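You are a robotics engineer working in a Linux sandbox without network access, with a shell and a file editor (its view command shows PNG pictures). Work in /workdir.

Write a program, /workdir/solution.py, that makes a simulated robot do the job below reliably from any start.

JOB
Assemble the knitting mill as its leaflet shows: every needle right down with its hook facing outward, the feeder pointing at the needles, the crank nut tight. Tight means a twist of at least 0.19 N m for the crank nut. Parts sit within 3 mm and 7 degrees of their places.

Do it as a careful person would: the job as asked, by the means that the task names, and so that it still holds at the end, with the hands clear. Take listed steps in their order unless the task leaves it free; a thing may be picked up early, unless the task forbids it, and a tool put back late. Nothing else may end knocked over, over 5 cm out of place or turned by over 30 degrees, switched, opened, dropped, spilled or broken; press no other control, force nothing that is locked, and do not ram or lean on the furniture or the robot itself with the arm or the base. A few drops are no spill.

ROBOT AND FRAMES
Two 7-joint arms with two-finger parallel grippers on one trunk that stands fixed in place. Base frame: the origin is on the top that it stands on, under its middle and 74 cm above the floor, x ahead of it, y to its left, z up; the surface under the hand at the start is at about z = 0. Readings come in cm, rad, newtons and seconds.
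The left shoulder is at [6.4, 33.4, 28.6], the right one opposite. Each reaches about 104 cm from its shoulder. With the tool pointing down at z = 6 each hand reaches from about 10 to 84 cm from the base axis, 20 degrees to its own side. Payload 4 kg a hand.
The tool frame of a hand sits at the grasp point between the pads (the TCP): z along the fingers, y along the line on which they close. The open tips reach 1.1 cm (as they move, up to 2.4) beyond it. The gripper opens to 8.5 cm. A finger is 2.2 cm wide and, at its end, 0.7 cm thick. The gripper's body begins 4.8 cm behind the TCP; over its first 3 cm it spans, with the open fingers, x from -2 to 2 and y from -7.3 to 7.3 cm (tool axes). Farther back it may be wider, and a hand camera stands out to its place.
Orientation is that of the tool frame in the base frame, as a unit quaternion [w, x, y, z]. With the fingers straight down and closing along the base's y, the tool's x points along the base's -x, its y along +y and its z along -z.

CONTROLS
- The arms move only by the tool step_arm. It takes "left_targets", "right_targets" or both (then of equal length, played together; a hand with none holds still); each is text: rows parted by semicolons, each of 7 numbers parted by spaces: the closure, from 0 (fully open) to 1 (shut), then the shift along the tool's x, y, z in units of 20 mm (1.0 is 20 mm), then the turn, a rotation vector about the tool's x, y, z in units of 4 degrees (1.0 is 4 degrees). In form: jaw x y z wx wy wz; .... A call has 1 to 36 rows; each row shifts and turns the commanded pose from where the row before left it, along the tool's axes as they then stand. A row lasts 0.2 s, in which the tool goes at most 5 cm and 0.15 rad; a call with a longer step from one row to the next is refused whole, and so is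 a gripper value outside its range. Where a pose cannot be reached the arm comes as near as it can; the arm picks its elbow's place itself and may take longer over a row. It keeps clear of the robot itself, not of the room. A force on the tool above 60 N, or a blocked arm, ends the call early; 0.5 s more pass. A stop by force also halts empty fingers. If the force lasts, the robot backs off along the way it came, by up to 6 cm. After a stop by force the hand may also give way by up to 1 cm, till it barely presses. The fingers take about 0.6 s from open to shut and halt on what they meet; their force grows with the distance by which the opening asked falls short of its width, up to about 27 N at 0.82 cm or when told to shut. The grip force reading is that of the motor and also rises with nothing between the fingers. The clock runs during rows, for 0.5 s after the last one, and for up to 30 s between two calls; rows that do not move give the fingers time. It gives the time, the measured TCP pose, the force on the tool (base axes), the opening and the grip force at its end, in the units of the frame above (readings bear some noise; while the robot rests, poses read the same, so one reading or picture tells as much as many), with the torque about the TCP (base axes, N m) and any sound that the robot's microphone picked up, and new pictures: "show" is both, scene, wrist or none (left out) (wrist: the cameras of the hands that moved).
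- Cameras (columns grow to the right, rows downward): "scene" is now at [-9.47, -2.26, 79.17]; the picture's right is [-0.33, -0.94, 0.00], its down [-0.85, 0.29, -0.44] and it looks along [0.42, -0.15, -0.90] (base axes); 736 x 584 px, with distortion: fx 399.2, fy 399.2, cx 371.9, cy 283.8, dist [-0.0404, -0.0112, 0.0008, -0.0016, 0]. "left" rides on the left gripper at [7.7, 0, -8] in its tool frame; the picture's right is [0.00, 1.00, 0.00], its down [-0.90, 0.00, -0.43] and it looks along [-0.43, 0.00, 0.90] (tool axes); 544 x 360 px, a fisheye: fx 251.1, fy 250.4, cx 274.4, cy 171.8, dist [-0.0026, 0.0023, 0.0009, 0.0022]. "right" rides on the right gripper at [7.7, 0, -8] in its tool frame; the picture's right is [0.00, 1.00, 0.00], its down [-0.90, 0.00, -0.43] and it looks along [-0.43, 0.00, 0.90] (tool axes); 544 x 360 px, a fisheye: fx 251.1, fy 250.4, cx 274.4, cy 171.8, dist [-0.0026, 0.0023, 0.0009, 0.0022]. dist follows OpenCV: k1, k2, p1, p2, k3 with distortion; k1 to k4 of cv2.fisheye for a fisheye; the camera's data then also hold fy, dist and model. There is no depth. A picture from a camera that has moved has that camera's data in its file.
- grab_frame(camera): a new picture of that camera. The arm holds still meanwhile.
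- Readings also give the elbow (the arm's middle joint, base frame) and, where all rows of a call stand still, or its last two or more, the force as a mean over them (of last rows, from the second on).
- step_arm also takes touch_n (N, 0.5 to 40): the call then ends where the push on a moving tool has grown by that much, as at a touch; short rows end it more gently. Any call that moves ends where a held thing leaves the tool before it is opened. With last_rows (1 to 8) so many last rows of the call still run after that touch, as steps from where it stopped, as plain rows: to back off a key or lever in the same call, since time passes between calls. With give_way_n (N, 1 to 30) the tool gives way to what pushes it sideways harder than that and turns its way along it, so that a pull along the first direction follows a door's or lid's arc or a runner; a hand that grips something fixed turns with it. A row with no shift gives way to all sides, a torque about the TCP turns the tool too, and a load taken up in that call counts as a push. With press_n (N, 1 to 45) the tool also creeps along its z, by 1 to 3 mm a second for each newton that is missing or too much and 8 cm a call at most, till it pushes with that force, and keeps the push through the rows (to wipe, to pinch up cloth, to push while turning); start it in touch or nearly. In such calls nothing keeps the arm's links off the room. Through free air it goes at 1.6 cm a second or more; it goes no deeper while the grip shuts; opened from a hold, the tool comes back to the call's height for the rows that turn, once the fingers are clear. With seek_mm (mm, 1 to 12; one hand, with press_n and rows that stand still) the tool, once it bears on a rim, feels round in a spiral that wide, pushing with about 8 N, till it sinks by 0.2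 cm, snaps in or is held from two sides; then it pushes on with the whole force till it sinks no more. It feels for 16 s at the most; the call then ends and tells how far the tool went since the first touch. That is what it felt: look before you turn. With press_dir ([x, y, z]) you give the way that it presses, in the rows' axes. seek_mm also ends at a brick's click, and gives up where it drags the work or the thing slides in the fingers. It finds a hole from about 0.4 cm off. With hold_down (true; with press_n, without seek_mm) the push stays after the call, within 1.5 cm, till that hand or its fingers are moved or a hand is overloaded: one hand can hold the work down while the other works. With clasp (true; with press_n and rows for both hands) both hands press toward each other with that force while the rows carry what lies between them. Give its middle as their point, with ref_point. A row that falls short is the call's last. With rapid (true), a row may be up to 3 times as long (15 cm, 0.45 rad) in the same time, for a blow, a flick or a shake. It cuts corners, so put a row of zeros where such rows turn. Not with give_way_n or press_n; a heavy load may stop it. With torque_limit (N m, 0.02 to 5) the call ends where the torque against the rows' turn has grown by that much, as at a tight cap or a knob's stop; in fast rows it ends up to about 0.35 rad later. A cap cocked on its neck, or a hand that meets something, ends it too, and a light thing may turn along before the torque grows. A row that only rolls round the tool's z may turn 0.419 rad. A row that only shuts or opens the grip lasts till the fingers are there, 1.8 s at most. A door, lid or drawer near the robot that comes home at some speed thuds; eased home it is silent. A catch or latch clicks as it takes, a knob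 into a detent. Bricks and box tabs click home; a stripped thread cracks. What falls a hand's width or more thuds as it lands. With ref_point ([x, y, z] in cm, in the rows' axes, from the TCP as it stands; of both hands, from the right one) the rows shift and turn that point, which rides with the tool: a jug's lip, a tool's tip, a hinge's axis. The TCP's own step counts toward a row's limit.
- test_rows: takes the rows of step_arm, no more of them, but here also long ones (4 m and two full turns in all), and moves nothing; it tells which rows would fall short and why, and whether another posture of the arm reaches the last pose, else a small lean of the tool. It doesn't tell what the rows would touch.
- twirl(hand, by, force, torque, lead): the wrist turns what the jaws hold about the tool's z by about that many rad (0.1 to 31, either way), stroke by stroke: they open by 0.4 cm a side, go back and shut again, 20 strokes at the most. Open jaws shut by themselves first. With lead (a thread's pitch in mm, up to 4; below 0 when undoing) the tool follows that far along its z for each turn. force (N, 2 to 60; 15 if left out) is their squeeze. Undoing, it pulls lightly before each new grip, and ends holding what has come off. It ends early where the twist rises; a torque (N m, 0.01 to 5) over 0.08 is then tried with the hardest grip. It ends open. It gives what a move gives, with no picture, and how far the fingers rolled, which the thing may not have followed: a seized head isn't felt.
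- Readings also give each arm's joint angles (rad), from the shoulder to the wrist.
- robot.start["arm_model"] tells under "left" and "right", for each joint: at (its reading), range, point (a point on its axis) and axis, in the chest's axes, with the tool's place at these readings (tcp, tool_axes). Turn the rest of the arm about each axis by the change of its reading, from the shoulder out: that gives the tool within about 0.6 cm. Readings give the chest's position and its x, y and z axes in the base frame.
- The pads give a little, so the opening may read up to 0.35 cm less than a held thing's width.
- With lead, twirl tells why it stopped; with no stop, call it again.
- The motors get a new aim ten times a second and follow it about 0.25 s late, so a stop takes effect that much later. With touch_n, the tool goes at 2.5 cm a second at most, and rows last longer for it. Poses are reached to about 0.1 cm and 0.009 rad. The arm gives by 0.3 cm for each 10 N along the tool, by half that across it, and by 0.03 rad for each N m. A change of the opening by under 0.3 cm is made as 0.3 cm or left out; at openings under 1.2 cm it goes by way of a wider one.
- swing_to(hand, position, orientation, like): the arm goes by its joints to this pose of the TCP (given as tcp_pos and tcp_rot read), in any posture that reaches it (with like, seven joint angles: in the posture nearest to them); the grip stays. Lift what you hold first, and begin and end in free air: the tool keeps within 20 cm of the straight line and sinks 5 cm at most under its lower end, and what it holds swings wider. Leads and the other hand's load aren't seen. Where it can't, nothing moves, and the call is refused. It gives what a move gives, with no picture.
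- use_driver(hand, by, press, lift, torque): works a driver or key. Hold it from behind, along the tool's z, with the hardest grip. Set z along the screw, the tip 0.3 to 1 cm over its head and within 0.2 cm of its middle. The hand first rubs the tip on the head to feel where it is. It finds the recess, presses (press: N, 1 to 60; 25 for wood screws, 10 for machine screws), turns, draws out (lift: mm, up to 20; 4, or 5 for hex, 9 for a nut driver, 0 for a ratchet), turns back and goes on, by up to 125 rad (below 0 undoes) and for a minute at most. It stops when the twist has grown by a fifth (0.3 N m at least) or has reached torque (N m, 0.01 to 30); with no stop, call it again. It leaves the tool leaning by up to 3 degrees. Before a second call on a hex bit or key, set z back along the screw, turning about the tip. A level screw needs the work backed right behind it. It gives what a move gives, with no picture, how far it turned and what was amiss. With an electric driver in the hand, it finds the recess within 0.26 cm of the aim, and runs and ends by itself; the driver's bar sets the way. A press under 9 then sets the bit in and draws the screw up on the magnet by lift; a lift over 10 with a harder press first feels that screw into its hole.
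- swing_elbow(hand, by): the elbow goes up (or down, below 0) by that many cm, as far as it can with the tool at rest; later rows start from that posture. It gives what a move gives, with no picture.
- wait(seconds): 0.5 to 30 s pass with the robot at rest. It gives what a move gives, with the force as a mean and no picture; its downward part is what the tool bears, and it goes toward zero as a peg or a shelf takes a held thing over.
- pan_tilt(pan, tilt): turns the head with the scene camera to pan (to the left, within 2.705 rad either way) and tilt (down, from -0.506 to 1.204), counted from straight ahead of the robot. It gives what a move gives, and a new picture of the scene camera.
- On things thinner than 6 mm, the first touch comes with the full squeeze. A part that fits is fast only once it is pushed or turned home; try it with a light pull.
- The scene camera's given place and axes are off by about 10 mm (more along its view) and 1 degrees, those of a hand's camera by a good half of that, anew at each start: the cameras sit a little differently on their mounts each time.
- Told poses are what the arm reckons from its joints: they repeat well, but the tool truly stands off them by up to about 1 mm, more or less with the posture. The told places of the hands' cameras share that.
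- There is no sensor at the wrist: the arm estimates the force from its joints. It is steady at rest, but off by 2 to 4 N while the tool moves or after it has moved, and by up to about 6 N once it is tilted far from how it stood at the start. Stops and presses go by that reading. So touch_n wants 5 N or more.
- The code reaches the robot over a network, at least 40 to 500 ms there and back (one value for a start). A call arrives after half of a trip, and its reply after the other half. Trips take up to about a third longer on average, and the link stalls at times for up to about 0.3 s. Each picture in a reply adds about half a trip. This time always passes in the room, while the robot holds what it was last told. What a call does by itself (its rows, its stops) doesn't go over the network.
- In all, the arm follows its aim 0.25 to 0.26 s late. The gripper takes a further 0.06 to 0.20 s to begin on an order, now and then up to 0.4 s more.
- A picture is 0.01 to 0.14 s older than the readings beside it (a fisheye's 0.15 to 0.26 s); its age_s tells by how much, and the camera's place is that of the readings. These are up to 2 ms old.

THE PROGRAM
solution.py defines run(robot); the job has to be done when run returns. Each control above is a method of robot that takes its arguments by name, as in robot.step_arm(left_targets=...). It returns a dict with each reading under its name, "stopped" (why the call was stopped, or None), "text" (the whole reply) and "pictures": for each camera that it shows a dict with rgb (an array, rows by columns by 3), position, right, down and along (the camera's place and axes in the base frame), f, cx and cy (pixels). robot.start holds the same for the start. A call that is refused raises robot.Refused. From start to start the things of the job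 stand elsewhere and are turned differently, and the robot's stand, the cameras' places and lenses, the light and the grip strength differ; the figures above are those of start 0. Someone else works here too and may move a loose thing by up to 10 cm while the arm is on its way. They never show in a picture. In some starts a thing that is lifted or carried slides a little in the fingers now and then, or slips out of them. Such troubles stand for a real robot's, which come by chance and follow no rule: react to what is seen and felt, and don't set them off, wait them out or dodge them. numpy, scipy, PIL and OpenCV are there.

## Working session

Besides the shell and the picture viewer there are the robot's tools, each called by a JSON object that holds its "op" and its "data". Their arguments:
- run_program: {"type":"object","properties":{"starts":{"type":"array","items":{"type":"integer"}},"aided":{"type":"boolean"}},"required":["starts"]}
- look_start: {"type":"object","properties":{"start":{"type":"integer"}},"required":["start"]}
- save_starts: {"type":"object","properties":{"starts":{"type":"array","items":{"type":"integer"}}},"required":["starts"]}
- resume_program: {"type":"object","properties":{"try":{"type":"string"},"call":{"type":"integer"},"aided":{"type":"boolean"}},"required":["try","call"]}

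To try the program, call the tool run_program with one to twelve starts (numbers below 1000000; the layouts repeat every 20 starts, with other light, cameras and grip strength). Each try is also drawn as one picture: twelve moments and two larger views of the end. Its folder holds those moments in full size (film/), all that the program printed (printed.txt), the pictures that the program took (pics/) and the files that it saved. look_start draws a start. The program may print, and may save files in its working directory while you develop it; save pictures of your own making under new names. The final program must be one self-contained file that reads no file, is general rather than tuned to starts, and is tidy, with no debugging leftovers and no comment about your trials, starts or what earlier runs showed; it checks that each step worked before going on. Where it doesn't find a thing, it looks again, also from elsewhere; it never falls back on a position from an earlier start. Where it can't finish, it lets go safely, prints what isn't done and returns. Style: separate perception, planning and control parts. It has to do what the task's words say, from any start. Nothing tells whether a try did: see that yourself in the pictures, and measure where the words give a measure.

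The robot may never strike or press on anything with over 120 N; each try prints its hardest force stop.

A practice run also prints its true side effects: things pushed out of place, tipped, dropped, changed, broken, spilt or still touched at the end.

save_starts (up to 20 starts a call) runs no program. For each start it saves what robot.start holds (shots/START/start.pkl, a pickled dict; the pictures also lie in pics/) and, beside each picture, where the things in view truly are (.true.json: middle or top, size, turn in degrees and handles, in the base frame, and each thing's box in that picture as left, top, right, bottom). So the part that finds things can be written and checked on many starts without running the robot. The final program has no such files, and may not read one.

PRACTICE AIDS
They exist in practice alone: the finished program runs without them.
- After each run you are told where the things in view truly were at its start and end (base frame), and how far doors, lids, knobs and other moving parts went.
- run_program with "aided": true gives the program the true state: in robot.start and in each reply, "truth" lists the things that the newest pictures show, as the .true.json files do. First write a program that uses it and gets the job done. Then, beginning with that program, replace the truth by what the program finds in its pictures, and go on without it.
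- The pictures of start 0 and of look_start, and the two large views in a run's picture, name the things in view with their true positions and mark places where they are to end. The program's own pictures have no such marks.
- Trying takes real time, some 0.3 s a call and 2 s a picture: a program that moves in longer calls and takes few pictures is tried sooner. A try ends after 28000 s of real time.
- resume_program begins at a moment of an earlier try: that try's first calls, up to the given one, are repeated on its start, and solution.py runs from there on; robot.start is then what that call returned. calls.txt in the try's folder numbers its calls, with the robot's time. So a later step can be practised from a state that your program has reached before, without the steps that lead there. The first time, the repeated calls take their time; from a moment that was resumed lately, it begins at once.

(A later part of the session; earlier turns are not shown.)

```bash
cd /workdir && cat src/a_geometry.py src/b_kit.py
```

```text
"""Assembles the knitting mill in the leaflet's order: cam ring, needle cylinder, crank, crank
nut, twelve needles, feeder mast, yarn feeder.

Parts are found by their colour and then measured by fitting their edges in the hand cameras'
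pictures. A held part and its seat are measured in one picture, so that the arm's own errors drop
out; the last centimetres go by touch. Each step is checked before the next one begins.
"""
import re
from collections import Counter, namedtuple
from contextlib import suppress
from functools import cached_property, lru_cache
from itertools import chain, product

import cv2
import numpy as np
from scipy.ndimage import gaussian_filter1d
from scipy.optimize import least_squares
from scipy.spatial.transform import Rotation

# ======================================================================================
# Geometry. Lengths are in cm, angles in degrees, poses are 4 x 4 matrices.
# ======================================================================================

UP = np.array([0.0, 0.0, 1.0])


def pose(position=(0, 0, 0), yaw=0.0):
    c, s = np.cos(np.radians(yaw)), np.sin(np.radians(yaw))
    x, y, z = position
    return np.array([[c, -s, 0, x], [s, c, 0, y], [0, 0, 1, z], [0, 0, 0, 1.0]])


def shift(x=0.0, y=0.0, z=0.0):
    return pose((x, y, z))


def raised(frame, by):
    return shift(z=by) @ frame


def twist(step):
    """The pose given by a shift (three numbers) and a rotation vector (three more)."""
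    result = np.eye(4)
    result[:3, :3] = cv2.Rodrigues(np.radians(np.asarray(step[3:6], float)))[0]
    result[:3, 3] = step[:3]
    return result


def turn(x=0.0, y=0.0, z=0.0):
    return twist([0, 0, 0, x, y, z])


def untwist(frame):
    return np.r_[frame[:3, 3], np.degrees(Rotation.from_matrix(frame[:3, :3]).as_rotvec())]


def inverse(frame):
    result = np.eye(4)
    result[:3, :3] = frame[:3, :3].T
    result[:3, 3] = -frame[:3, :3].T @ frame[:3, 3]
    return result


def apply(frame, points):
    return np.asarray(points, float) @ frame[:3, :3].T + frame[:3, 3]


def from_axes(axes, position):
    """The pose with these three, not quite square, axes."""
    left, _, right = np.linalg.svd(np.array(axes, float).T)
    result = pose(position)
    result[:3, :3] = left @ right
    return result


def yaw_of(frame):
    return np.degrees(np.arctan2(frame[1, 0] - frame[0, 1], frame[0, 0] + frame[1, 1]))


def tilt_of(frame):
    return np.degrees(np.arccos(np.clip(frame[2, 2], -1, 1)))


def wrap(angle, period=360.0):
    return (angle + period / 2) % period - period / 2


def unit(vectors):
    vectors = np.asarray(vectors, float)
    return vectors / np.maximum(np.linalg.norm(vectors, axis=-1, keepdims=True), 1e-12)


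def distance(a, b):
    return float(np.linalg.norm(a[:3, 3] - b[:3, 3]))


def angle_between(a, b):
    return float(np.linalg.norm(untwist(inverse(a) @ b)[3:]))


def at_height(xy, z):
    return np.c_[xy, np.broadcast_to(z, len(xy))]


class Circle:
    def __init__(self, radius, centre=(0, 0)):
        self.radius, self.centre = radius, np.array(centre, float)

    def depth(self, xy):
        """How far points lie inside the outline."""
        return self.radius - np.linalg.norm(xy - self.centre, axis=-1)

    def points_at(self, angles):
        normals = np.c_[np.cos(angles), np.sin(angles)]
        return self.centre + self.radius * normals, normals

    def samples(self, spacing):
        """Points on the outline and their outward normals."""
        count = max(8, int(round(2 * np.pi * self.radius / spacing / 4)) * 4)
        return self.points_at((np.arange(count) + 0.5) * 2 * np.pi / count)

    def contour(self, spacing):
        return self.samples(spacing)[0]

    def flanks(self, eye):
        """Where the outline's wall ends as seen from an eye."""
        away = eye[:2] - self.centre
        span = np.arccos(min(1.0, self.radius / max(np.linalg.norm(away), 1e-6)))
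        return self.points_at(np.arctan2(away[1], away[0]) + np.array([-span, span]))[0]


class Polygon:
    """A convex outline, counterclockwise."""

    def __init__(self, corners):
        self.corners = np.array(corners, float)
        self.sides = np.roll(self.corners, -1, 0) - self.corners
        self.lengths = np.linalg.norm(self.sides, axis=1)
        self.normals = unit(self.sides[:, ::-1] * [1, -1])
        self.offsets = (self.normals * self.corners).sum(1)
        self.centre = self.corners.mean(0)
        self.radius = np.linalg.norm(self.corners - self.centre, axis=1).max()

    def depth(self, xy):
        return (self.offsets - xy @ self.normals.T).min(-1)

    def samples(self, spacing):
        counts = np.maximum(2, np.round(self.lengths / spacing)).astype(int)
        spare = np.minimum(0.33, 0.8 * spacing / self.lengths)
        along = np.concatenate([np.linspace(s, 1 - s, n) for s, n in zip(spare, counts)])
        side = np.repeat(np.arange(len(counts)), counts)
        return self.corners[side] + along[:, None] * self.sides[side], self.normals[side]

    def contour(self, spacing):
        return np.vstack([self.corners, self.samples(spacing)[0]])

    def flanks(self, eye):
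        facing = self.normals @ eye[:2] > self.offsets
        return self.corners[facing != np.roll(facing, 1)]


def rectangle(length, width, centre=(0, 0), yaw=0.0):
    corners = np.array([[-1, -1], [1, -1], [1, 1], [-1, 1]]) * [length / 2, width / 2]
    return Polygon(corners @ pose(yaw=yaw)[:2, :2].T + centre)


def square(side, centre=(0, 0)):
    return rectangle(side, side, centre)


class Prism:
    """An outline drawn up from one height to another, with holes right through. A blunt one stands
    for a rounded shape that shows no edges."""

    def __init__(self, outline, bottom, top, holes=(), blunt=False):
        self.outline, self.bottom, self.top = outline, bottom, top
        self.holes, self.blunt = holes, blunt

    def depth(self, points):
        """How far points lie inside; outside it is negative and no more than the true gap."""
        depth = np.minimum(points[..., 2] - self.bottom, self.top - points[..., 2])
        depth = np.minimum(depth, self.outline.depth(points[..., :2]))
        for hole in self.holes:
            depth = np.minimum(depth, -hole.depth(points[..., :2]))
        return depth

    def hides(self, points, eye, margin):
        """Whether the lines of sight from the points to the eye come within a margin of it."""
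        sight = eye - points
        slope = np.where(np.abs(sight[:, 2]) < 1e-9, 1e-9, sight[:, 2])
        levels = np.array([[self.bottom - margin], [self.top + margin]])
        slab = np.sort((levels - points[:, 2]) / slope, axis=0)
        flat = np.maximum((sight[:, :2] ** 2).sum(1), 1e-9)
        offset = self.outline.centre - points[:, :2]
        nearest = (offset * sight[:, :2]).sum(1) / flat
        chord = nearest ** 2 - ((offset ** 2).sum(1) - (self.outline.radius + 0.3) ** 2) / flat
        half = np.sqrt(np.maximum(chord, 0))
        first = np.maximum(np.maximum(slab[0], nearest - half), 0)
        last = np.minimum(np.minimum(slab[1], nearest + half), 1)
        crossing = first < last
        hidden = np.zeros(len(points), bool)
        if crossing.any():
            steps = np.linspace(first[crossing], last[crossing], 18)[1:-1, :, None]
            trail = points[crossing] + steps * sight[crossing]
            hidden[crossing] = (self.depth(trail) > -margin).any(0)
        return hidden

    def edges(self, eye, spacing):
        """Points on the rims and flanks that an eye can tell apart, and their directions."""
        height = self.top - self.bottom
        for outline, outward in [(self.outline, 1)] + [(hole, -1) for hole in self.holes]:
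            xy, normals = outline.samples(spacing)
            along = at_height(normals[:, ::-1] * [-1, 1], 0)
            for z, upward in ((self.top, 1), (self.bottom, -1)):
                points = at_height(xy, z)
                wall = outward * height * (unit(eye - points)[:, :2] * normals).sum(1) / spacing
                distinct = (wall > 0.7) | ((wall < 0.1) & (upward * (eye[2] - z) > 0))
                yield points[distinct], along[distinct]
        for xy in self.outline.flanks(eye):
            sight = unit(eye - [*xy, self.bottom + height / 2])
            count = int(height * np.hypot(sight[0], sight[1]) / spacing)
            levels = np.linspace(self.bottom, self.top, count + 1)[1:-1]
            yield at_height(np.tile(xy, (len(levels), 1)), levels), np.tile(UP, (len(levels), 1))

    def surface(self, spacing):
        """Points on its walls."""
        xy = np.vstack([outline.contour(spacing) for outline in (self.outline, *self.holes)])
        levels = np.linspace(self.bottom, self.top, 2 + int((self.top - self.bottom) / spacing))
        return np.vstack([at_height(xy, z) for z in levels])


# ======================================================================================
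# The kit. A part's frame lies on its underside, with z up as the part stands in the mill.
# ======================================================================================

Pinch = namedtuple("Pinch", "frame width bite effort")
Body = namedtuple("Body", "part place")
DOWN = turn(y=180)


def pinch(point, closing, width, bite, effort=0.0):
    """Where the pads take a part from above: the middle of their contact, the direction in which
    they close, the part's width there, how far the tips reach past, and how unwelcome it is."""
    return Pinch(pose(point, closing - 90) @ DOWN, width, bite, effort)


def wall_pinches(radius, z, width, bite):
    return [pinch(apply(turn(z=angle), [radius, 0, z]), angle, width, bite)
            for angle in range(0, 360, 30)]


def righting_pinches(point, closing, width, depth):
    """Slanting pinches that hold a part both upright and lying on a side that is so far from the
    point. The fingertips' corners just clear the floor either way."""
    return [Pinch(pose(point, angle - 90) @ shift(0.93 - depth, 0, 0.93) @ DOWN @ turn(y=45),
                  width, 0.0, 3.0) for angle in (closing, closing + 180)]


class Part:
    """A rigid shape. Marks are outlines seen on it, each with its height; period is the turn
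    about z after which it looks the same. Spare pinches will do to move it but not to fit it.
    Tumbles are the other ways in which it can lie after a fall."""

    def __init__(self, name, solids, marks=(), colour=None, period=360, pinches=(), spare=(),
                 tumbles=(), righting=(), grain=0.6):
        self.name, self.solids, self.marks, self.colour = name, solids, marks, colour
        self.period, self.pinches, self.spare = period, pinches, spare
        self.tumbles, self.righting = tumbles, righting
        self.cloud = np.vstack([solid.surface(grain) for solid in solids])
        self.middle = (self.cloud.min(0) + self.cloud.max(0)) / 2
        self.radius = np.linalg.norm(self.cloud - self.middle, axis=1).max()

    @cached_property
    def bulk(self):
        """Points spread through its first solid."""
        wall = self.solids[0].surface(self.radius)
        ticks = np.linspace(wall.min(0), wall.max(0), 12)[1:-1].T
        points = np.array(list(product(*ticks)))
        return points[self.solids[0].depth(points) > 0.1]

    def depth(self, points):
        return np.max([solid.depth(points) for solid in self.solids], axis=0)

    def hides(self, points, eye, margin):
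        sight = unit(eye - points)
        near = np.linalg.norm(np.cross(self.middle - points, sight), axis=1) < self.radius + 0.3
        hidden = np.zeros(len(points), bool)
        if near.any():
            hidden[near] = np.any([s.hides(points[near], eye, margin) for s in self.solids], axis=0)
        return hidden

    def edges(self, eye, spacing):
        found = [edge for solid in self.solids if not solid.blunt
                 for edge in solid.edges(eye, spacing)]
        for outline, z in self.marks:
            xy, normals = outline.samples(spacing)
            found.append((at_height(xy, z), at_height(normals[:, ::-1] * [-1, 1], 0)))
        return [np.vstack(column) for column in zip(*found)]


def gap(first, second, enough=4.0):
    """The room between two bodies, negative where they overlap."""
    middles = [apply(place, part.middle) for part, place in (first, second)]
    if np.linalg.norm(middles[0] - middles[1]) > first.part.radius + second.part.radius + enough:
        return enough
    for (part, place), (other, where) in ((first, second), (second, first)):
        points = apply(inverse(where) @ place, part.cloud)
        points = points[((points - other.middle) ** 2).sum(1) < (other.radius + enough) ** 2]
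        if len(points):
            enough = min(enough, -other.depth(points).max())
    return enough


def room(bodies, obstacles):
    return min((gap(body, obstacle) for body, obstacle in product(bodies, obstacles)), default=4.0)


BOARD_TOP = 1.1
BASE_HEIGHT = 3.2
SLOT_ANGLES = range(0, 360, 30)
SLOTS = [turn(z=angle) @ shift(4.81, 0, 2.1) for angle in SLOT_ANGLES]
RACK_HOLES = [pose((x, y, 0), -90) for x in (-6.75, -2.25, 2.25, 6.75) for y in (-5, 0, 5)]

# The base's frame lies on its top, in the middle of the disc, with the mast's socket toward +y.
SOCKET, SHAFT = (0, 9.19), (0, -12.78)
BASE = Part("base", [Prism(rectangle(14, 26.4, (0, -2.39)), -BASE_HEIGHT, 0, blunt=True),
                     Prism(rectangle(14.85, 27.03, (0, -2.39)), -2.0, -0.32),
                     Prism(Circle(5.78), 0.1, 0.42),
                     Prism(square(5.19), 0.42, 2.18),
                     Prism(square(4.4), 2.18, 2.44, blunt=True),
                     Prism(square(2.35, SOCKET), 0, 1.8, [square(1.31, SOCKET)]),
                     Prism(Circle(0.88, SHAFT), 0, 0.84),
                     Prism(square(1.0, SHAFT), 0.84, 1.85),
                     Prism(Circle(0.3, SHAFT), 1.85, 3.35)],
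            marks=[(Circle(1.99), 2.44)], colour="cream", grain=0.8)
RING = Part("cam ring", [Prism(Circle(6.8), 0, 2.62, [Circle(5.86)])],
            colour="teal", period=0, pinches=wall_pinches(6.28, 1.8, 1.0, 0.85))
CYLINDER = Part("needle cylinder", [Prism(Circle(5.66), 0, 5.6, [Circle(3.89)]),
                                    Prism(Circle(4.7), 0, 2.0, [square(5.34)])],
                marks=[(rectangle(0.97, 0.67, slot[:2, 3], yaw_of(slot)), 5.6) for slot in SLOTS],
                colour="pink", period=90, pinches=wall_pinches(4.71, 4.4, 1.97, 1.2))
TUBE = Part("tube", [CYLINDER.solids[0], Prism(Circle(4.7), 0, 2.0, blunt=True)], period=0)
CRANK = Part("crank", [Prism(rectangle(6.39, 2.13, (2.04, 0)), 0, 1.2, [square(1.14)]),
                       Prism(Circle(0.77, (4.48, 0)), 1.5, 4.0)],
             colour="teal", pinches=[pinch((0.2, 0, 0.75), 90, 2.18, 0.45)],
             spare=[pinch((2.0, 0, 0.75), 90, 2.18, 0.45), pinch((2.04, 0, 0.75), 0, 6.39, 0.45),
                    *(pinch((4.48, 0, 3.0), angle, 1.55, 1.0) for angle in range(0, 180, 45))],
             tumbles=[turn(x=90), turn(x=-90)], righting=righting_pinches((2.04, 0, 0), 0, 6.39, 1.06))
NUT = Part("crank nut", [Prism(Circle(1.25), 0, 1.2, [Circle(0.34)])], colour="brass", period=0,
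           pinches=[pinch((0, 0, 0.8), angle, 2.4, 0.42) for angle in range(0, 180, 30)],
           tumbles=[turn(x=90)], righting=righting_pinches((0, 0, 0), 0, 2.4, 1.25))
NEEDLE = Part("needle", [Prism(rectangle(0.9, 0.6), 0.12, 7.7),
                         Prism(rectangle(0.66, 0.36), 0, 7.8, blunt=True)], grain=0.5,
              pinches=[pinch((0, 0, 6.3), 90, 0.6, 1.4), pinch((0, 0, 6.6), 0, 0.9, 1.2, 2.0)])
MAST = Part("feeder mast", [Prism(square(1.21), 0.12, 8.5), Prism(square(0.81), 8.5, 9.6),
                            Prism(square(0.5), 0, 9.8, blunt=True)], period=90,
            pinches=[pinch((0, 0, 7.0), angle, 1.2, 1.5) for angle in (0, 90)])
FEEDER = Part("yarn feeder", [Prism(Polygon([(-1.07, -1.07), (1.05, -1.07), (3.16, -0.37),
                                             (3.16, 0.37), (1.05, 1.07), (-1.07, 1.07)]),
                                    0, 1.2, [square(0.92), Circle(0.24, (2.4, 0))])],
              colour="red", pinches=[pinch((0, 0, 0.75), 90, 2.18, 0.45)],
              spare=[pinch((1.05, 0, 0.75), 0, 4.23, 0.45)],
              tumbles=[turn(x=90)], righting=righting_pinches((1.05, 0, 0), 0, 4.23, 1.07))
RACK = Part("needle rack", [Prism(rectangle(17.48, 13.97), 0, 1.95)], colour="wood", period=180,
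            grain=1.0)
HOLDER = Part("mast holder", [Prism(square(2.38), 0, 1.8)])
MAST_IN_HOLDER = Part(HOLDER.name, HOLDER.solids + MAST.solids, colour="wood", period=90)
RODS = (NEEDLE, MAST)

# The base stands between stops on a board, and the leaflet leans back behind the board. The bounds
# are the two walls and the shelf with its lamp and brackets. All this is in the base's frame.
BOARD = Part("board", [Prism(rectangle(34.6, 80.6, (1.5, -3.2)), -4.3, -BASE_HEIGHT)], grain=4)
STOPS = Part("stops", [Prism(square(3.4, (x, y)), -BASE_HEIGHT, -2.0)
                       for x in (-6.7, 6.7) for y in (-15.1, 10.3)], grain=1.0)
TABLE = Part("table", [Prism(rectangle(80, 120), -8, -4.3)], grain=10)
UNSEEN = Part("things not yet seen", [Prism(rectangle(46, 84, (-3, -3)), -4, 7)], grain=10)
LEAFLET = Part("leaflet", [Prism(rectangle(6, 52, (3, 0)), 0, 33)], grain=4)
LEAFLET_PLACE = shift(20.8, -6, -4.3) @ turn(y=23)
BOUNDS = Part("bounds", [Prism(rectangle(10, 130, (44, 0)), -5, 90),
                         Prism(rectangle(100, 10, (0, -64)), -5, 90),
                         Prism(rectangle(30, 160, (33, 10)), 63.5, 110),
                         Prism(rectangle(20, 160, (32, 10)), 61, 64),
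                         Prism(rectangle(10, 160, (39, 10)), 51, 62)], grain=15)

# The robot's own columns, in its frame.
TRUNK = Part("trunk", [Prism(Circle(5.0, (6, side * 33)), 0, 20) for side in (1, -1)]
             + [Prism(Circle(7.0, (6, side * 33)), 20, 35) for side in (1, -1)]
             + [Prism(rectangle(22, 9, (-2, 0)), 0, 16), Prism(square(12, (-5, 0)), 16, 85)],
             grain=2)
# Wrist and camera, in the tool frame.
WRIST = Part("wrist", [Prism(Circle(4.7), -36, -9), Prism(rectangle(17, 5, (2, 0)), -12.5, -7.3)],
             grain=1.5)


def tip_reach(opening):
    """How far the fingertips reach beyond the TCP."""
    return np.sqrt(5.75 ** 2 - (opening / 2 - 0.57) ** 2) - 3.3


@lru_cache(maxsize=None)
def fingers(opening):
    """The fingers and their links in the tool frame."""
    tip, inner = tip_reach(opening), opening / 2
    solids = [Prism(rectangle(4, 2 * min(inner + 4.6, 7.3)), -4.8, max(tip - 5.8, -4.7)),
              Prism(rectangle(4, 12.4 + 0.26 * opening), -10, -4.8)]
    steps = ((2.2, 0.7, 0.9, 0), (2.2, 1.2, 3.9, 0.9), (2.8, 3.1, 6.0, 3.9))
    for side, (width, thickness, back, front) in product((1, -1), steps):
        outline = rectangle(width, thickness, (0, side * (inner + thickness / 2)))
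        solids.append(Prism(outline, tip - back, tip - front))
    return Part("fingers", solids, grain=0.8)


def hand(tool, opening):
    return [Body(fingers(round(opening, 1)), tool), Body(WRIST, tool)]


def link(start, end):
    """An arm's link between two joints."""
    along = unit(end - start)
    across = unit(np.cross(along, [1.0, 0.1, 0.0]))
    part = Part("link", [Prism(Circle(6.0), -4, np.linalg.norm(end - start) + 4)], grain=4)
    return Body(part, from_axes([across, np.cross(along, across), along], start))
```

```bash
cd /workdir && cat src/c_perception.py
```

```text
# ======================================================================================
# Perception
# ======================================================================================

Fit = namedtuple("Fit", "place quality count")

# Hue from, hue to, least and greatest saturation, least brightness.
COLOURS = {"teal": (162, 200, 0.34, 1.0, 0.07), "pink": (322, 358, 0.2, 0.8, 0.12),
           "red": (356, 375, 0.46, 1.0, 0.15), "brass": (30, 58, 0.5, 1.0, 0.13),
           "wood": (24, 52, 0.2, 0.55, 0.14), "cream": (0, 360, 0.0, 0.24, 0.68)}
CREAM = np.array([1.05, 1.015, 0.935])

# How far a fit may go from its guess: along x, y, z in cm, about x, y, z in degrees.
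FREE = (1.0, 1.0, 1.0, 8.0, 8.0, 15.0)
LEVEL = (1.0, 1.0, 0.3, 0.02, 0.02, 15.0)
FLAT = (1.0, 1.0, 0.01, 0.02, 0.02, 15.0)
FIRM = (0.03, 0.03, 0.01, 0.2, 0.2, 0.2)


def told_camera(picture):
    return from_axes([picture[key] for key in ("right", "down", "along")], picture["position"])


def unhidden(points, eye, bodies, margin=-0.03):
    """Which points an eye can see past the bodies."""
    shown = np.ones(len(points), bool)
    for part, place in bodies:
        back = inverse(place)
        shown[shown] = ~part.hides(apply(back, points[shown]), apply(back, eye), margin)
    return shown


class View:
    """A picture with its camera's pose and, for a hand camera, the fingers in front of it."""

    def __init__(self, picture, camera, own_fingers=None, gains=1.0):
        self.picture, self.camera, self.fingers, self.gains = picture, camera, own_fingers, gains
        self.rgb = np.ascontiguousarray(picture["rgb"], np.float32) / 255
        self.light = self.rgb ** 2.2
        self.fisheye = picture["model"] == "fisheye"
        self.focal = np.array([picture["f"], picture["fy"]])
        self.centre = np.array([picture["cx"], picture["cy"]])

    @property
    def tool(self):
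        return self.fingers.place

    @property
    def eye(self):
        return self.camera[:3, 3]

    def scale(self, point):
        """Pixels to the cm at a point."""
        return self.focal[0] / np.linalg.norm(point - self.eye)

    def project(self, points):
        local, k = apply(inverse(self.camera), points), self.picture["dist"]
        if self.fisheye:
            off_axis = np.maximum(np.linalg.norm(local[..., :2], axis=-1, keepdims=True), 1e-9)
            angle = np.arctan2(off_axis, local[..., 2:])
            flat = local[..., :2] / off_axis * angle * np.polyval([*k[::-1], 1], angle ** 2)
        else:
            flat = local[..., :2] / np.maximum(local[..., 2:], 1e-6)
            spread = np.minimum((flat ** 2).sum(-1, keepdims=True), 2)
            flat = flat * np.polyval([k[4], k[1], k[0], 1], spread)
        return self.centre + self.focal * flat

    def gradients(self, points):
        """How the points' pixels change as they move along x, y and z."""
        pixels = self.project(points)
        return np.stack([self.project(points + step) - pixels for step in np.eye(3) / 100], -1) * 100

    def ray(self, pixel):
        flat = (np.asarray(pixel) - self.centre) / self.focal
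        angle = max(np.linalg.norm(flat), 1e-9)
        forward = angle / np.tan(angle) if self.fisheye else 1.0
        return self.camera[:3, :3] @ unit([*flat, forward])

    def meet(self, pixel, z):
        """Where a pixel's ray comes down to a height."""
        ray = self.ray(pixel)
        return self.eye + ray * (z - self.eye[2]) / ray[2]

    def shows(self, points, bodies):
        """Which points lie in the picture with none of the bodies, nor the hand, in front."""
        pixels = self.project(points)
        shown = np.all((pixels > 8) & (pixels < np.array(self.rgb.shape[1::-1]) - 9), axis=1)
        shown &= np.linalg.norm((pixels - self.centre) / self.focal, axis=1) < 1.03
        if self.fingers:
            shown[shown] = unhidden(points[shown], self.eye, [self.fingers], 0.12)
        shown[shown] = unhidden(points[shown], self.eye, bodies)
        return shown

    def edges(self, part, place, others):
        """The visible edges of a part: points in its frame and their directions."""
        spacing = 3.5 / self.scale(apply(place, part.middle))
        local, along = part.edges(apply(inverse(place), self.eye), spacing)
        shown = self.shows(apply(place, local), [Body(part, place), *others])
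        return local[shown], along[shown]

    def normals(self, place, local, along):
        """The pixels of edge points and the directions across the edges there."""
        pixels = self.project(apply(place, local))
        ahead = self.project(apply(place, local + along / 100))
        return pixels, unit(ahead - pixels)[:, ::-1] * [1, -1]

    @cached_property
    def hsv(self):
        balanced = self.rgb * np.float32(self.gains)
        return cv2.cvtColor(cv2.GaussianBlur(balanced, (0, 0), 0.6), cv2.COLOR_RGB2HSV)

    def sample(self, image, points, bodies):
        """An image's values at those of the points that show."""
        columns, rows = np.round(self.project(points[self.shows(points, bodies)])).astype(int).T
        return image[rows, columns]

    def mask(self, colour, strictness):
        first, last, least, greatest, darkest = COLOURS[colour]
        hue, saturation, value = cv2.split(self.hsv)
        if colour == "cream":
            darkest *= strictness * np.percentile(value, 99)
        return (((hue - first) % 360 <= last - first) & (saturation >= strictness * least)
                & (saturation <= greatest) & (value > darkest))

    def patches(self, colour):
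        """The middles and areas of a colour's patches, cut out more and less strictly."""
        for strictness in (1.0, 0.7, 1.3):
            mask = self.mask(colour, strictness).astype(np.uint8)
            mask = cv2.morphologyEx(mask, cv2.MORPH_CLOSE, np.ones((3, 3)))
            _, _, stats, middles = cv2.connectedComponentsWithStats(mask)
            yield from zip(middles[1:], stats[1:, cv2.CC_STAT_AREA])

    @cached_property
    def structure(self):
        soft = cv2.GaussianBlur(self.rgb, (0, 0), 0.9)
        across, down = (cv2.Sobel(soft, -1, *order) / 8 for order in ((1, 0), (0, 1)))
        return np.dstack([(a * b).sum(2) for a, b in ((across, across), (across, down), (down, down))])

    def edginess(self, pixels, normals):
        """From 0 to 1, how much the picture looks like edges with these normals at the pixels."""
        xx, xy, yy = cv2.split(cv2.remap(self.structure, pixels.astype(np.float32), None,
                                         cv2.INTER_LINEAR))
        x, y = normals.T.astype(np.float32)
        across = np.maximum(xx * x * x + 2 * xy * x * y + yy * y * y, 0)
        strength = np.maximum(np.sqrt(across) - 1.5 * np.sqrt(np.maximum(xx + yy - across, 0)), 0)
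        return strength / (strength + 0.025)

    def edge_offsets(self, pixels, normals, reach):
        """How far along their normals the picture's edges lie from the pixels (nan for none).
        Only in linear light does the steepest place lie on the true edge."""
        steps = np.arange(-reach - 1.5, reach + 1.51, 0.25)
        line = pixels[:, None] + steps[None, :, None] * normals[:, None]
        aside = 0.7 * normals[:, None, ::-1] * [1, -1]
        profile = sum(cv2.remap(self.light, (line + side).astype(np.float32), None, cv2.INTER_CUBIC)
                      for side in (aside, -aside)) / 2
        slope = 4 * np.linalg.norm(gaussian_filter1d(profile, 2.4, 1, 1, mode="nearest"), axis=2)
        contrast = slope / np.sqrt(np.maximum(profile.mean(2), 0) + 0.01)
        before, middle, after = slope[:, :-2], slope[:, 1:-1], slope[:, 2:]
        peaks = (middle >= after) & (middle > before) & (contrast[:, 1:-1] > 0.022)
        nearness = np.exp(-0.5 * (steps[1:-1] / reach) ** 2) * (np.abs(steps[1:-1]) <= reach)
        merit = peaks * np.sqrt(contrast[:, 1:-1]) * nearness
        best = np.arange(len(pixels)), merit.argmax(1)
        bend = np.minimum(before[best] - 2 * middle[best] + after[best], -1e-9)
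        offsets = steps[1:-1][best[1]] + 0.125 * (before[best] - after[best]) / bend
        return np.where(merit[best] > 0, offsets, np.nan)


def fit(view, part, guess, others, slack=FLAT, axes=None, focus=None, reaches=(4, 2.5, 1.5, 1.5)):
    """Moves a part until its edges lie on those in the picture. The slack is given along and
    about axes, by default the robot's at the part's middle. Edges near a focus count most. The
    quality is the share of the visible edge points that then lie on an edge."""
    axes = pose(apply(guess, part.middle)) if axes is None else axes
    stiffness = np.diag((0.8 / np.array(slack)) ** 2)
    step, place = np.zeros(6), guess
    for round_, reach in enumerate(reaches):
        if round_ in (0, 2):
            local, along = view.edges(part, place, others)
        if len(local) < 6:
            return Fit(guess, 0.0, len(local))
        offsets = view.edge_offsets(*view.normals(place, local, along), reach)
        seen = np.isfinite(offsets)
        offsets, points = offsets[seen], apply(place, local[seen])
        normals = view.normals(place, local[seen], along[seen])[1]
        pull = np.einsum("ni,nij->nj", normals, view.gradients(points)) @ axes[:3, :3]
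        slopes = np.c_[pull, np.radians(np.cross(apply(inverse(axes), points), pull))]
        weights = 1 if focus is None else 1 / (1 + ((points - focus) ** 2).sum(1) / 16)
        change = np.zeros(6)
        for scale in np.geomspace(reach, reach / 4, 8):
            weighted = slopes.T * weights / (1 + ((offsets - slopes @ change) / scale) ** 2)
            change = np.linalg.solve(weighted @ slopes + stiffness,
                                     weighted @ offsets - stiffness @ step)
        step = step + change
        place = axes @ twist(step) @ inverse(axes) @ guess
    return Fit(place, np.sum(np.abs(offsets - slopes @ change) < 0.7) / len(local), len(local))


def search(view, part, places, others, radius):
    """The place, within a radius of one of these, that best matches the edges in the picture, and
    its score."""
    scale = view.scale(apply(places[0], part.middle))
    ticks = np.linspace(-radius, radius, 2 * int(np.ceil(radius * scale / 1.6)) + 1)
    grid = np.array([xy for xy in product(ticks, ticks) if np.hypot(*xy) <= radius * 1.01])
    best = places[0], 0.0
    for place in places:
        local, along = view.edges(part, place, others)
        if len(local) < 6:
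            continue
        sparse = slice(None, None, 1 + len(local) // 200)
        local, along = local[sparse], along[sparse]
        pixels, normals = view.normals(place, local, along)
        moves = view.gradients(apply(place, local))[:, :, :2]
        spots = pixels + (grid @ moves.reshape(-1, 2).T).reshape(len(grid), -1, 2)
        scores = view.edginess(spots, normals).sum(1) / (len(local) + 5)
        if scores.max() > best[1]:
            best = shift(*grid[scores.argmax()]) @ place, scores.max()
    return best


def swivelled(part, place, rotation):
    """A place turned about the part's middle."""
    middle = apply(place, part.middle)
    return pose(middle) @ rotation @ pose(-middle) @ place


def spun(part, place, yaws):
    return [swivelled(part, place, turn(z=yaw)) for yaw in yaws]


def upright(place):
    return place[2, 2] > 0.7


def yaws_to_try(view, part, place):
    period = max(part.period, 1) if upright(place) else 360
    step = np.degrees(3.5 / (part.radius * view.scale(apply(place, part.middle))))
    return wrap(np.arange(0, period, np.clip(step, 3, 15)), period)


def colour_share(view, part, place, others):
    """The share of the part's visible bulk that has its colour in the picture."""
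    eye = apply(inverse(place), view.eye)
    hidden = [solid.hides(part.bulk, eye, -0.03) for solid in part.solids[1:] if solid.top > 5]
    points = apply(place, part.bulk[~np.any(hidden, axis=0)] if hidden else part.bulk)
    coloured = view.sample(view.mask(part.colour, 0.8), points, others)
    return coloured.sum() / max(len(coloured), 1)


def white_balance(views, base):
    """The gains for a camera's colours that make the base's top look cream."""
    points = apply(base, [(x, y, 0) for x in (-6, -4, 4, 6) for y in (-14, -12, -10, -8, 8, 10)])
    colours = np.vstack([view.sample(view.rgb, points, []) for view in views])
    colours = colours[(colours.min(1) > 0.3) & (colours.max(1) < 0.96)]
    if len(colours) < 8:
        return 1.0
    return np.median(CREAM * colours.mean(1, keepdims=True) / colours, axis=0)


class Scene:
    """Where the base and the other things are believed to be."""

    def __init__(self):
        self.base = None
        self.things = {}

    def fixtures(self):
        if self.base is None:
            return {}
        fixed = {part.name: Body(part, self.base) for part in (TABLE, BOARD, STOPS, BASE)}
        return {**fixed, LEAFLET.name: Body(LEAFLET, self.base @ LEAFLET_PLACE)}

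    def __getitem__(self, name):
        return {**self.fixtures(), **self.things}[name]

    def note(self, name, part, place):
        """Takes in a new measurement. If the board has been shifted, all on it went along."""
        if part is not BASE:
            self.things[name] = Body(part, place)
            return
        if self.base is not None and distance(self.base, place) > 0.6:
            moved = place @ inverse(self.base)
            self.things = {key: Body(body.part, moved @ body.place)
                           for key, body in self.things.items()}
        self.base = place

    def bodies(self, *without):
        known = {**self.fixtures(), **self.things}
        return [body for name, body in known.items() if name not in without]

    def screens(self, *without):
        """The bodies that can hide something from a camera."""
        return self.bodies(TABLE.name, BOARD.name, *without)

    def admits(self, point, eye):
        """Whether a point is over the table, and not a picture on the leaflet."""
        if self.base is None:
            return True
        return (TABLE.solids[0].outline.depth(apply(inverse(self.base), point)[:2]) > 0
                and unhidden(point[None], eye, [self[LEAFLET.name]])[0])

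    def settled(self, part, place):
        """A part's place once it is laid flat on what is under it."""
        axis = np.abs(place[2, :3]).argmax()
        upward = place[:3, axis] * np.sign(place[2, axis])
        place = swivelled(part, place, turn(*np.degrees(np.cross(upward, UP))))
        floor = self.floor(apply(place, part.bulk.mean(0)), part.name)
        return raised(place, floor - apply(place, part.cloud)[:, 2].min())

    def floor(self, point, *without):
        """The height of the flat top under a point."""
        tops = [place[2, 3] + part.solids[0].top for part, place in self.bodies(*without)
                if part is TABLE or part in (BOARD, BASE, RACK, CRANK) and upright(place)
                and part.solids[0].outline.depth(apply(inverse(place), point)[:2]) > 0]
        return max(tops, default=BOARD_TOP)


def leans(place):
    return np.abs(place[2, :3]).max() < np.cos(np.radians(4))


def merit(found):
    return found.quality * found.count / (found.count + 10)


def guesses(view, part, scene):
    """Rough places for a part, from the patches of its colour that have about its size."""
    core = part.bulk.mean(0)
    rise = core[2] - part.cloud[:, 2].min()
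    places = []
    for pixel, area in view.patches(part.colour):
        if area < 12 or view.ray(pixel)[2] > -0.3:
            continue
        floors = {scene.floor(view.meet(pixel, z + rise), part.name) for z in (BOARD_TOP, 4, 6)}
        for middle in (view.meet(pixel, floor + rise) for floor in floors):
            guess = pose(middle - core)
            outline = cv2.convexHull(view.project(apply(guess, part.bulk)).astype(np.float32))
            if (0.12 < area / cv2.contourArea(outline) < 2.8 and scene.admits(middle, view.eye)
                    and all(distance(guess, place) > 0.5 + part.radius / 8 for place in places)):
                places.append(guess)
    return places


def squared(view, place, others, slack):
    """Fits the cylinder. Its slots repeat every 30 degrees, its square hole only every 90."""
    place = fit(view, CYLINDER, place, others, slack).place
    return max((fit(view, CYLINDER, place @ turn(z=yaw), others, slack, reaches=(1.5,))
                for yaw in (0, 30, -30)), key=merit)


def measure_round(view, part, guess, others, radius):
    """Fits the ring or the cylinder, which may lean on something: first the rims, then the turn."""
    rims = TUBE if part is CYLINDER else part
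    tilts = [turn(z=heading) @ turn(x=tilt) @ turn(z=-heading)
             for tilt, step in ((0, 360), (9, 45), (18, 30)) for heading in range(0, 360, step)]
    starts = [search(view, rims, [swivelled(part, guess, tilt)], others, radius) for tilt in tilts]
    starts.sort(key=lambda start: -start[1])
    found = max((fit(view, rims, place, others, FREE, reaches=(6, 4, 2.5, 1.5, 1.5))
                 for place, _ in starts[:4]), key=merit)
    if part is CYLINDER:
        turns = [found.place @ turn(z=yaw) for yaw in range(0, 30, 2)]
        found = squared(view, search(view, part, turns, others, 0.2)[0], others, FREE)
    return found


def measure(view, part, guess, others, radius):
    """Fits a part that lies within a radius of the guess, turned any way."""
    if part in (RING, CYLINDER):
        return measure_round(view, part, guess, others, radius)
    guess, _ = search(view, part, spun(part, guess, yaws_to_try(view, part, guess)), others, radius)
    return fit(view, part, guess, others, LEVEL)


def find(view, part, scene, fallen=False):
    """All places in the picture where the part may be, the best first."""
    others = scene.screens(part.name)
    places = guesses(view, part, scene)
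    if fallen:
        places += [scene.settled(part, swivelled(part, place, tumble))
                   for place in places for tumble in part.tumbles]
    fits = [measure(view, part, place, others, 0.8 + 0.25 * part.radius) for place in places]
    return sorted((found for found in fits if found.quality > 0.3
                   and colour_share(view, part, found.place, others) > 0.4
                   and room([Body(part, found.place)], others) > -0.45),
                  key=merit, reverse=True)


def track(view, scene, name, radius, others=(), focus=None):
    """Fits a known thing again near where it was."""
    part, guess = scene[name]
    others = [*scene.screens(name), *others]
    guess, _ = search(view, part, [guess], others, radius)
    return fit(view, part, guess, others, FLAT, focus=focus)


def refit(view, scene, name, guess):
    """Fits a loose part from close by. It is taken to lie flat unless leaning fits clearly better."""
    part, others = scene[name].part, scene.screens(name)
    yaws = (0, -3, 3, -6, 6) if part.period or not upright(guess) else (0,)
    fits = []
    for place, slack in ((scene.settled(part, guess), FLAT), (guess, FREE)):
        place, _ = search(view, part, spun(part, place, yaws), others, 1.0)
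        fits.append(squared(view, place, others, slack) if part is CYLINDER
                    else fit(view, part, place, others, slack))
    flat, free = fits
    differs = leans(free.place) or distance(free.place, flat.place) > 0.6
    return free if differs and free.quality > flat.quality + 0.05 else flat


def seated(view, scene, name):
    """Whether the picture shows a part in the place where it was put."""
    part, place = scene[name]
    found = fit(view, part, place, scene.screens(name), (0.1, 0.1, 0.5, 2, 2, 3), place)
    miss = found.place[:3, 3] - place[:3, 3]
    return found.quality > 0.4 and np.linalg.norm(miss[:2]) < 0.3 and miss[2] < 0.6


def held(view, load, contact):
    """Fits the part between the fingers. It may have slid down the pads or pivoted on them. Of a
    rod, the camera can tell only how it stands across the pads."""
    part, axes, place = load.part, view.tool @ contact, view.tool @ load.place

    def pivoted(angle):
        return axes @ turn(y=angle) @ inverse(axes) @ place

    if part in RODS:
        return fit(view, part, place, [], (0.01, 0.05, 0.01, 0.7, 0.05, 0.3), axes)
    slack = (0.1, 0.05, 0.05, 0.7, 1.0, 5.0 if part in (RING, CYLINDER) else 1.0)
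    choices = [(0.12, fit(view, part, place, [], slack, axes))]
    if choices[0][1].quality < 0.8:
        choices += [(-0.05 * slide - 0.005 * abs(angle),
                     fit(view, part, raised(pivoted(angle), -slide), [], slack, axes))
                    for slide, angle in product((0, 0.2, 0.4, 0.6, 0.9), (0, -4, 4, -8, 8))]
    return max(choices, key=lambda choice: choice[0] + choice[1].quality)[1]


def sight_base(view, guess):
    """Fits the base in the picture of a camera that is only roughly known."""
    starts = [search(view, BASE, spun(BASE, raised(guess, rise), (0, -3, 3)), [], 3.5)[0]
              for rise in (0, -1, 1)]
    fits = []
    for place in starts:
        for _ in range(2):
            found = fit(view, BASE, place, [Body(STOPS, place)], FREE, reaches=(7, 4, 2.5, 1.5, 1.5))
            place = found.place
        fits.append(found)
    return max(fits, key=merit)


def camera_mount(views, sightings, mount):
    """Where a camera sits on its hand, and where the base stands, from fits of the base in views
    with the hand turned in different ways. The base's known height fixes the camera's."""
    relative = [inverse(view.camera) @ place for view, place in zip(views, sightings)]

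    def unpack(x):
        return mount @ twist(x[:6]), pose((x[6], x[7], BOARD_TOP + BASE_HEIGHT), x[8])

    def misfit(x):
        new_mount, base = unpack(x)
        errors = [untwist(inverse(base) @ view.tool @ new_mount @ seen) / ([0.04] * 3 + [0.25] * 3)
                  for view, seen in zip(views, relative)]
        return np.r_[np.ravel(errors), x[:6] / ([0.6] * 3 + [0.7] * 3)]

    first = [0] * 6 + [*sightings[0][:2, 3], yaw_of(sightings[0])]
    result = least_squares(misfit, first, loss="soft_l1")
    return *unpack(result.x), np.abs(result.fun).max()
```

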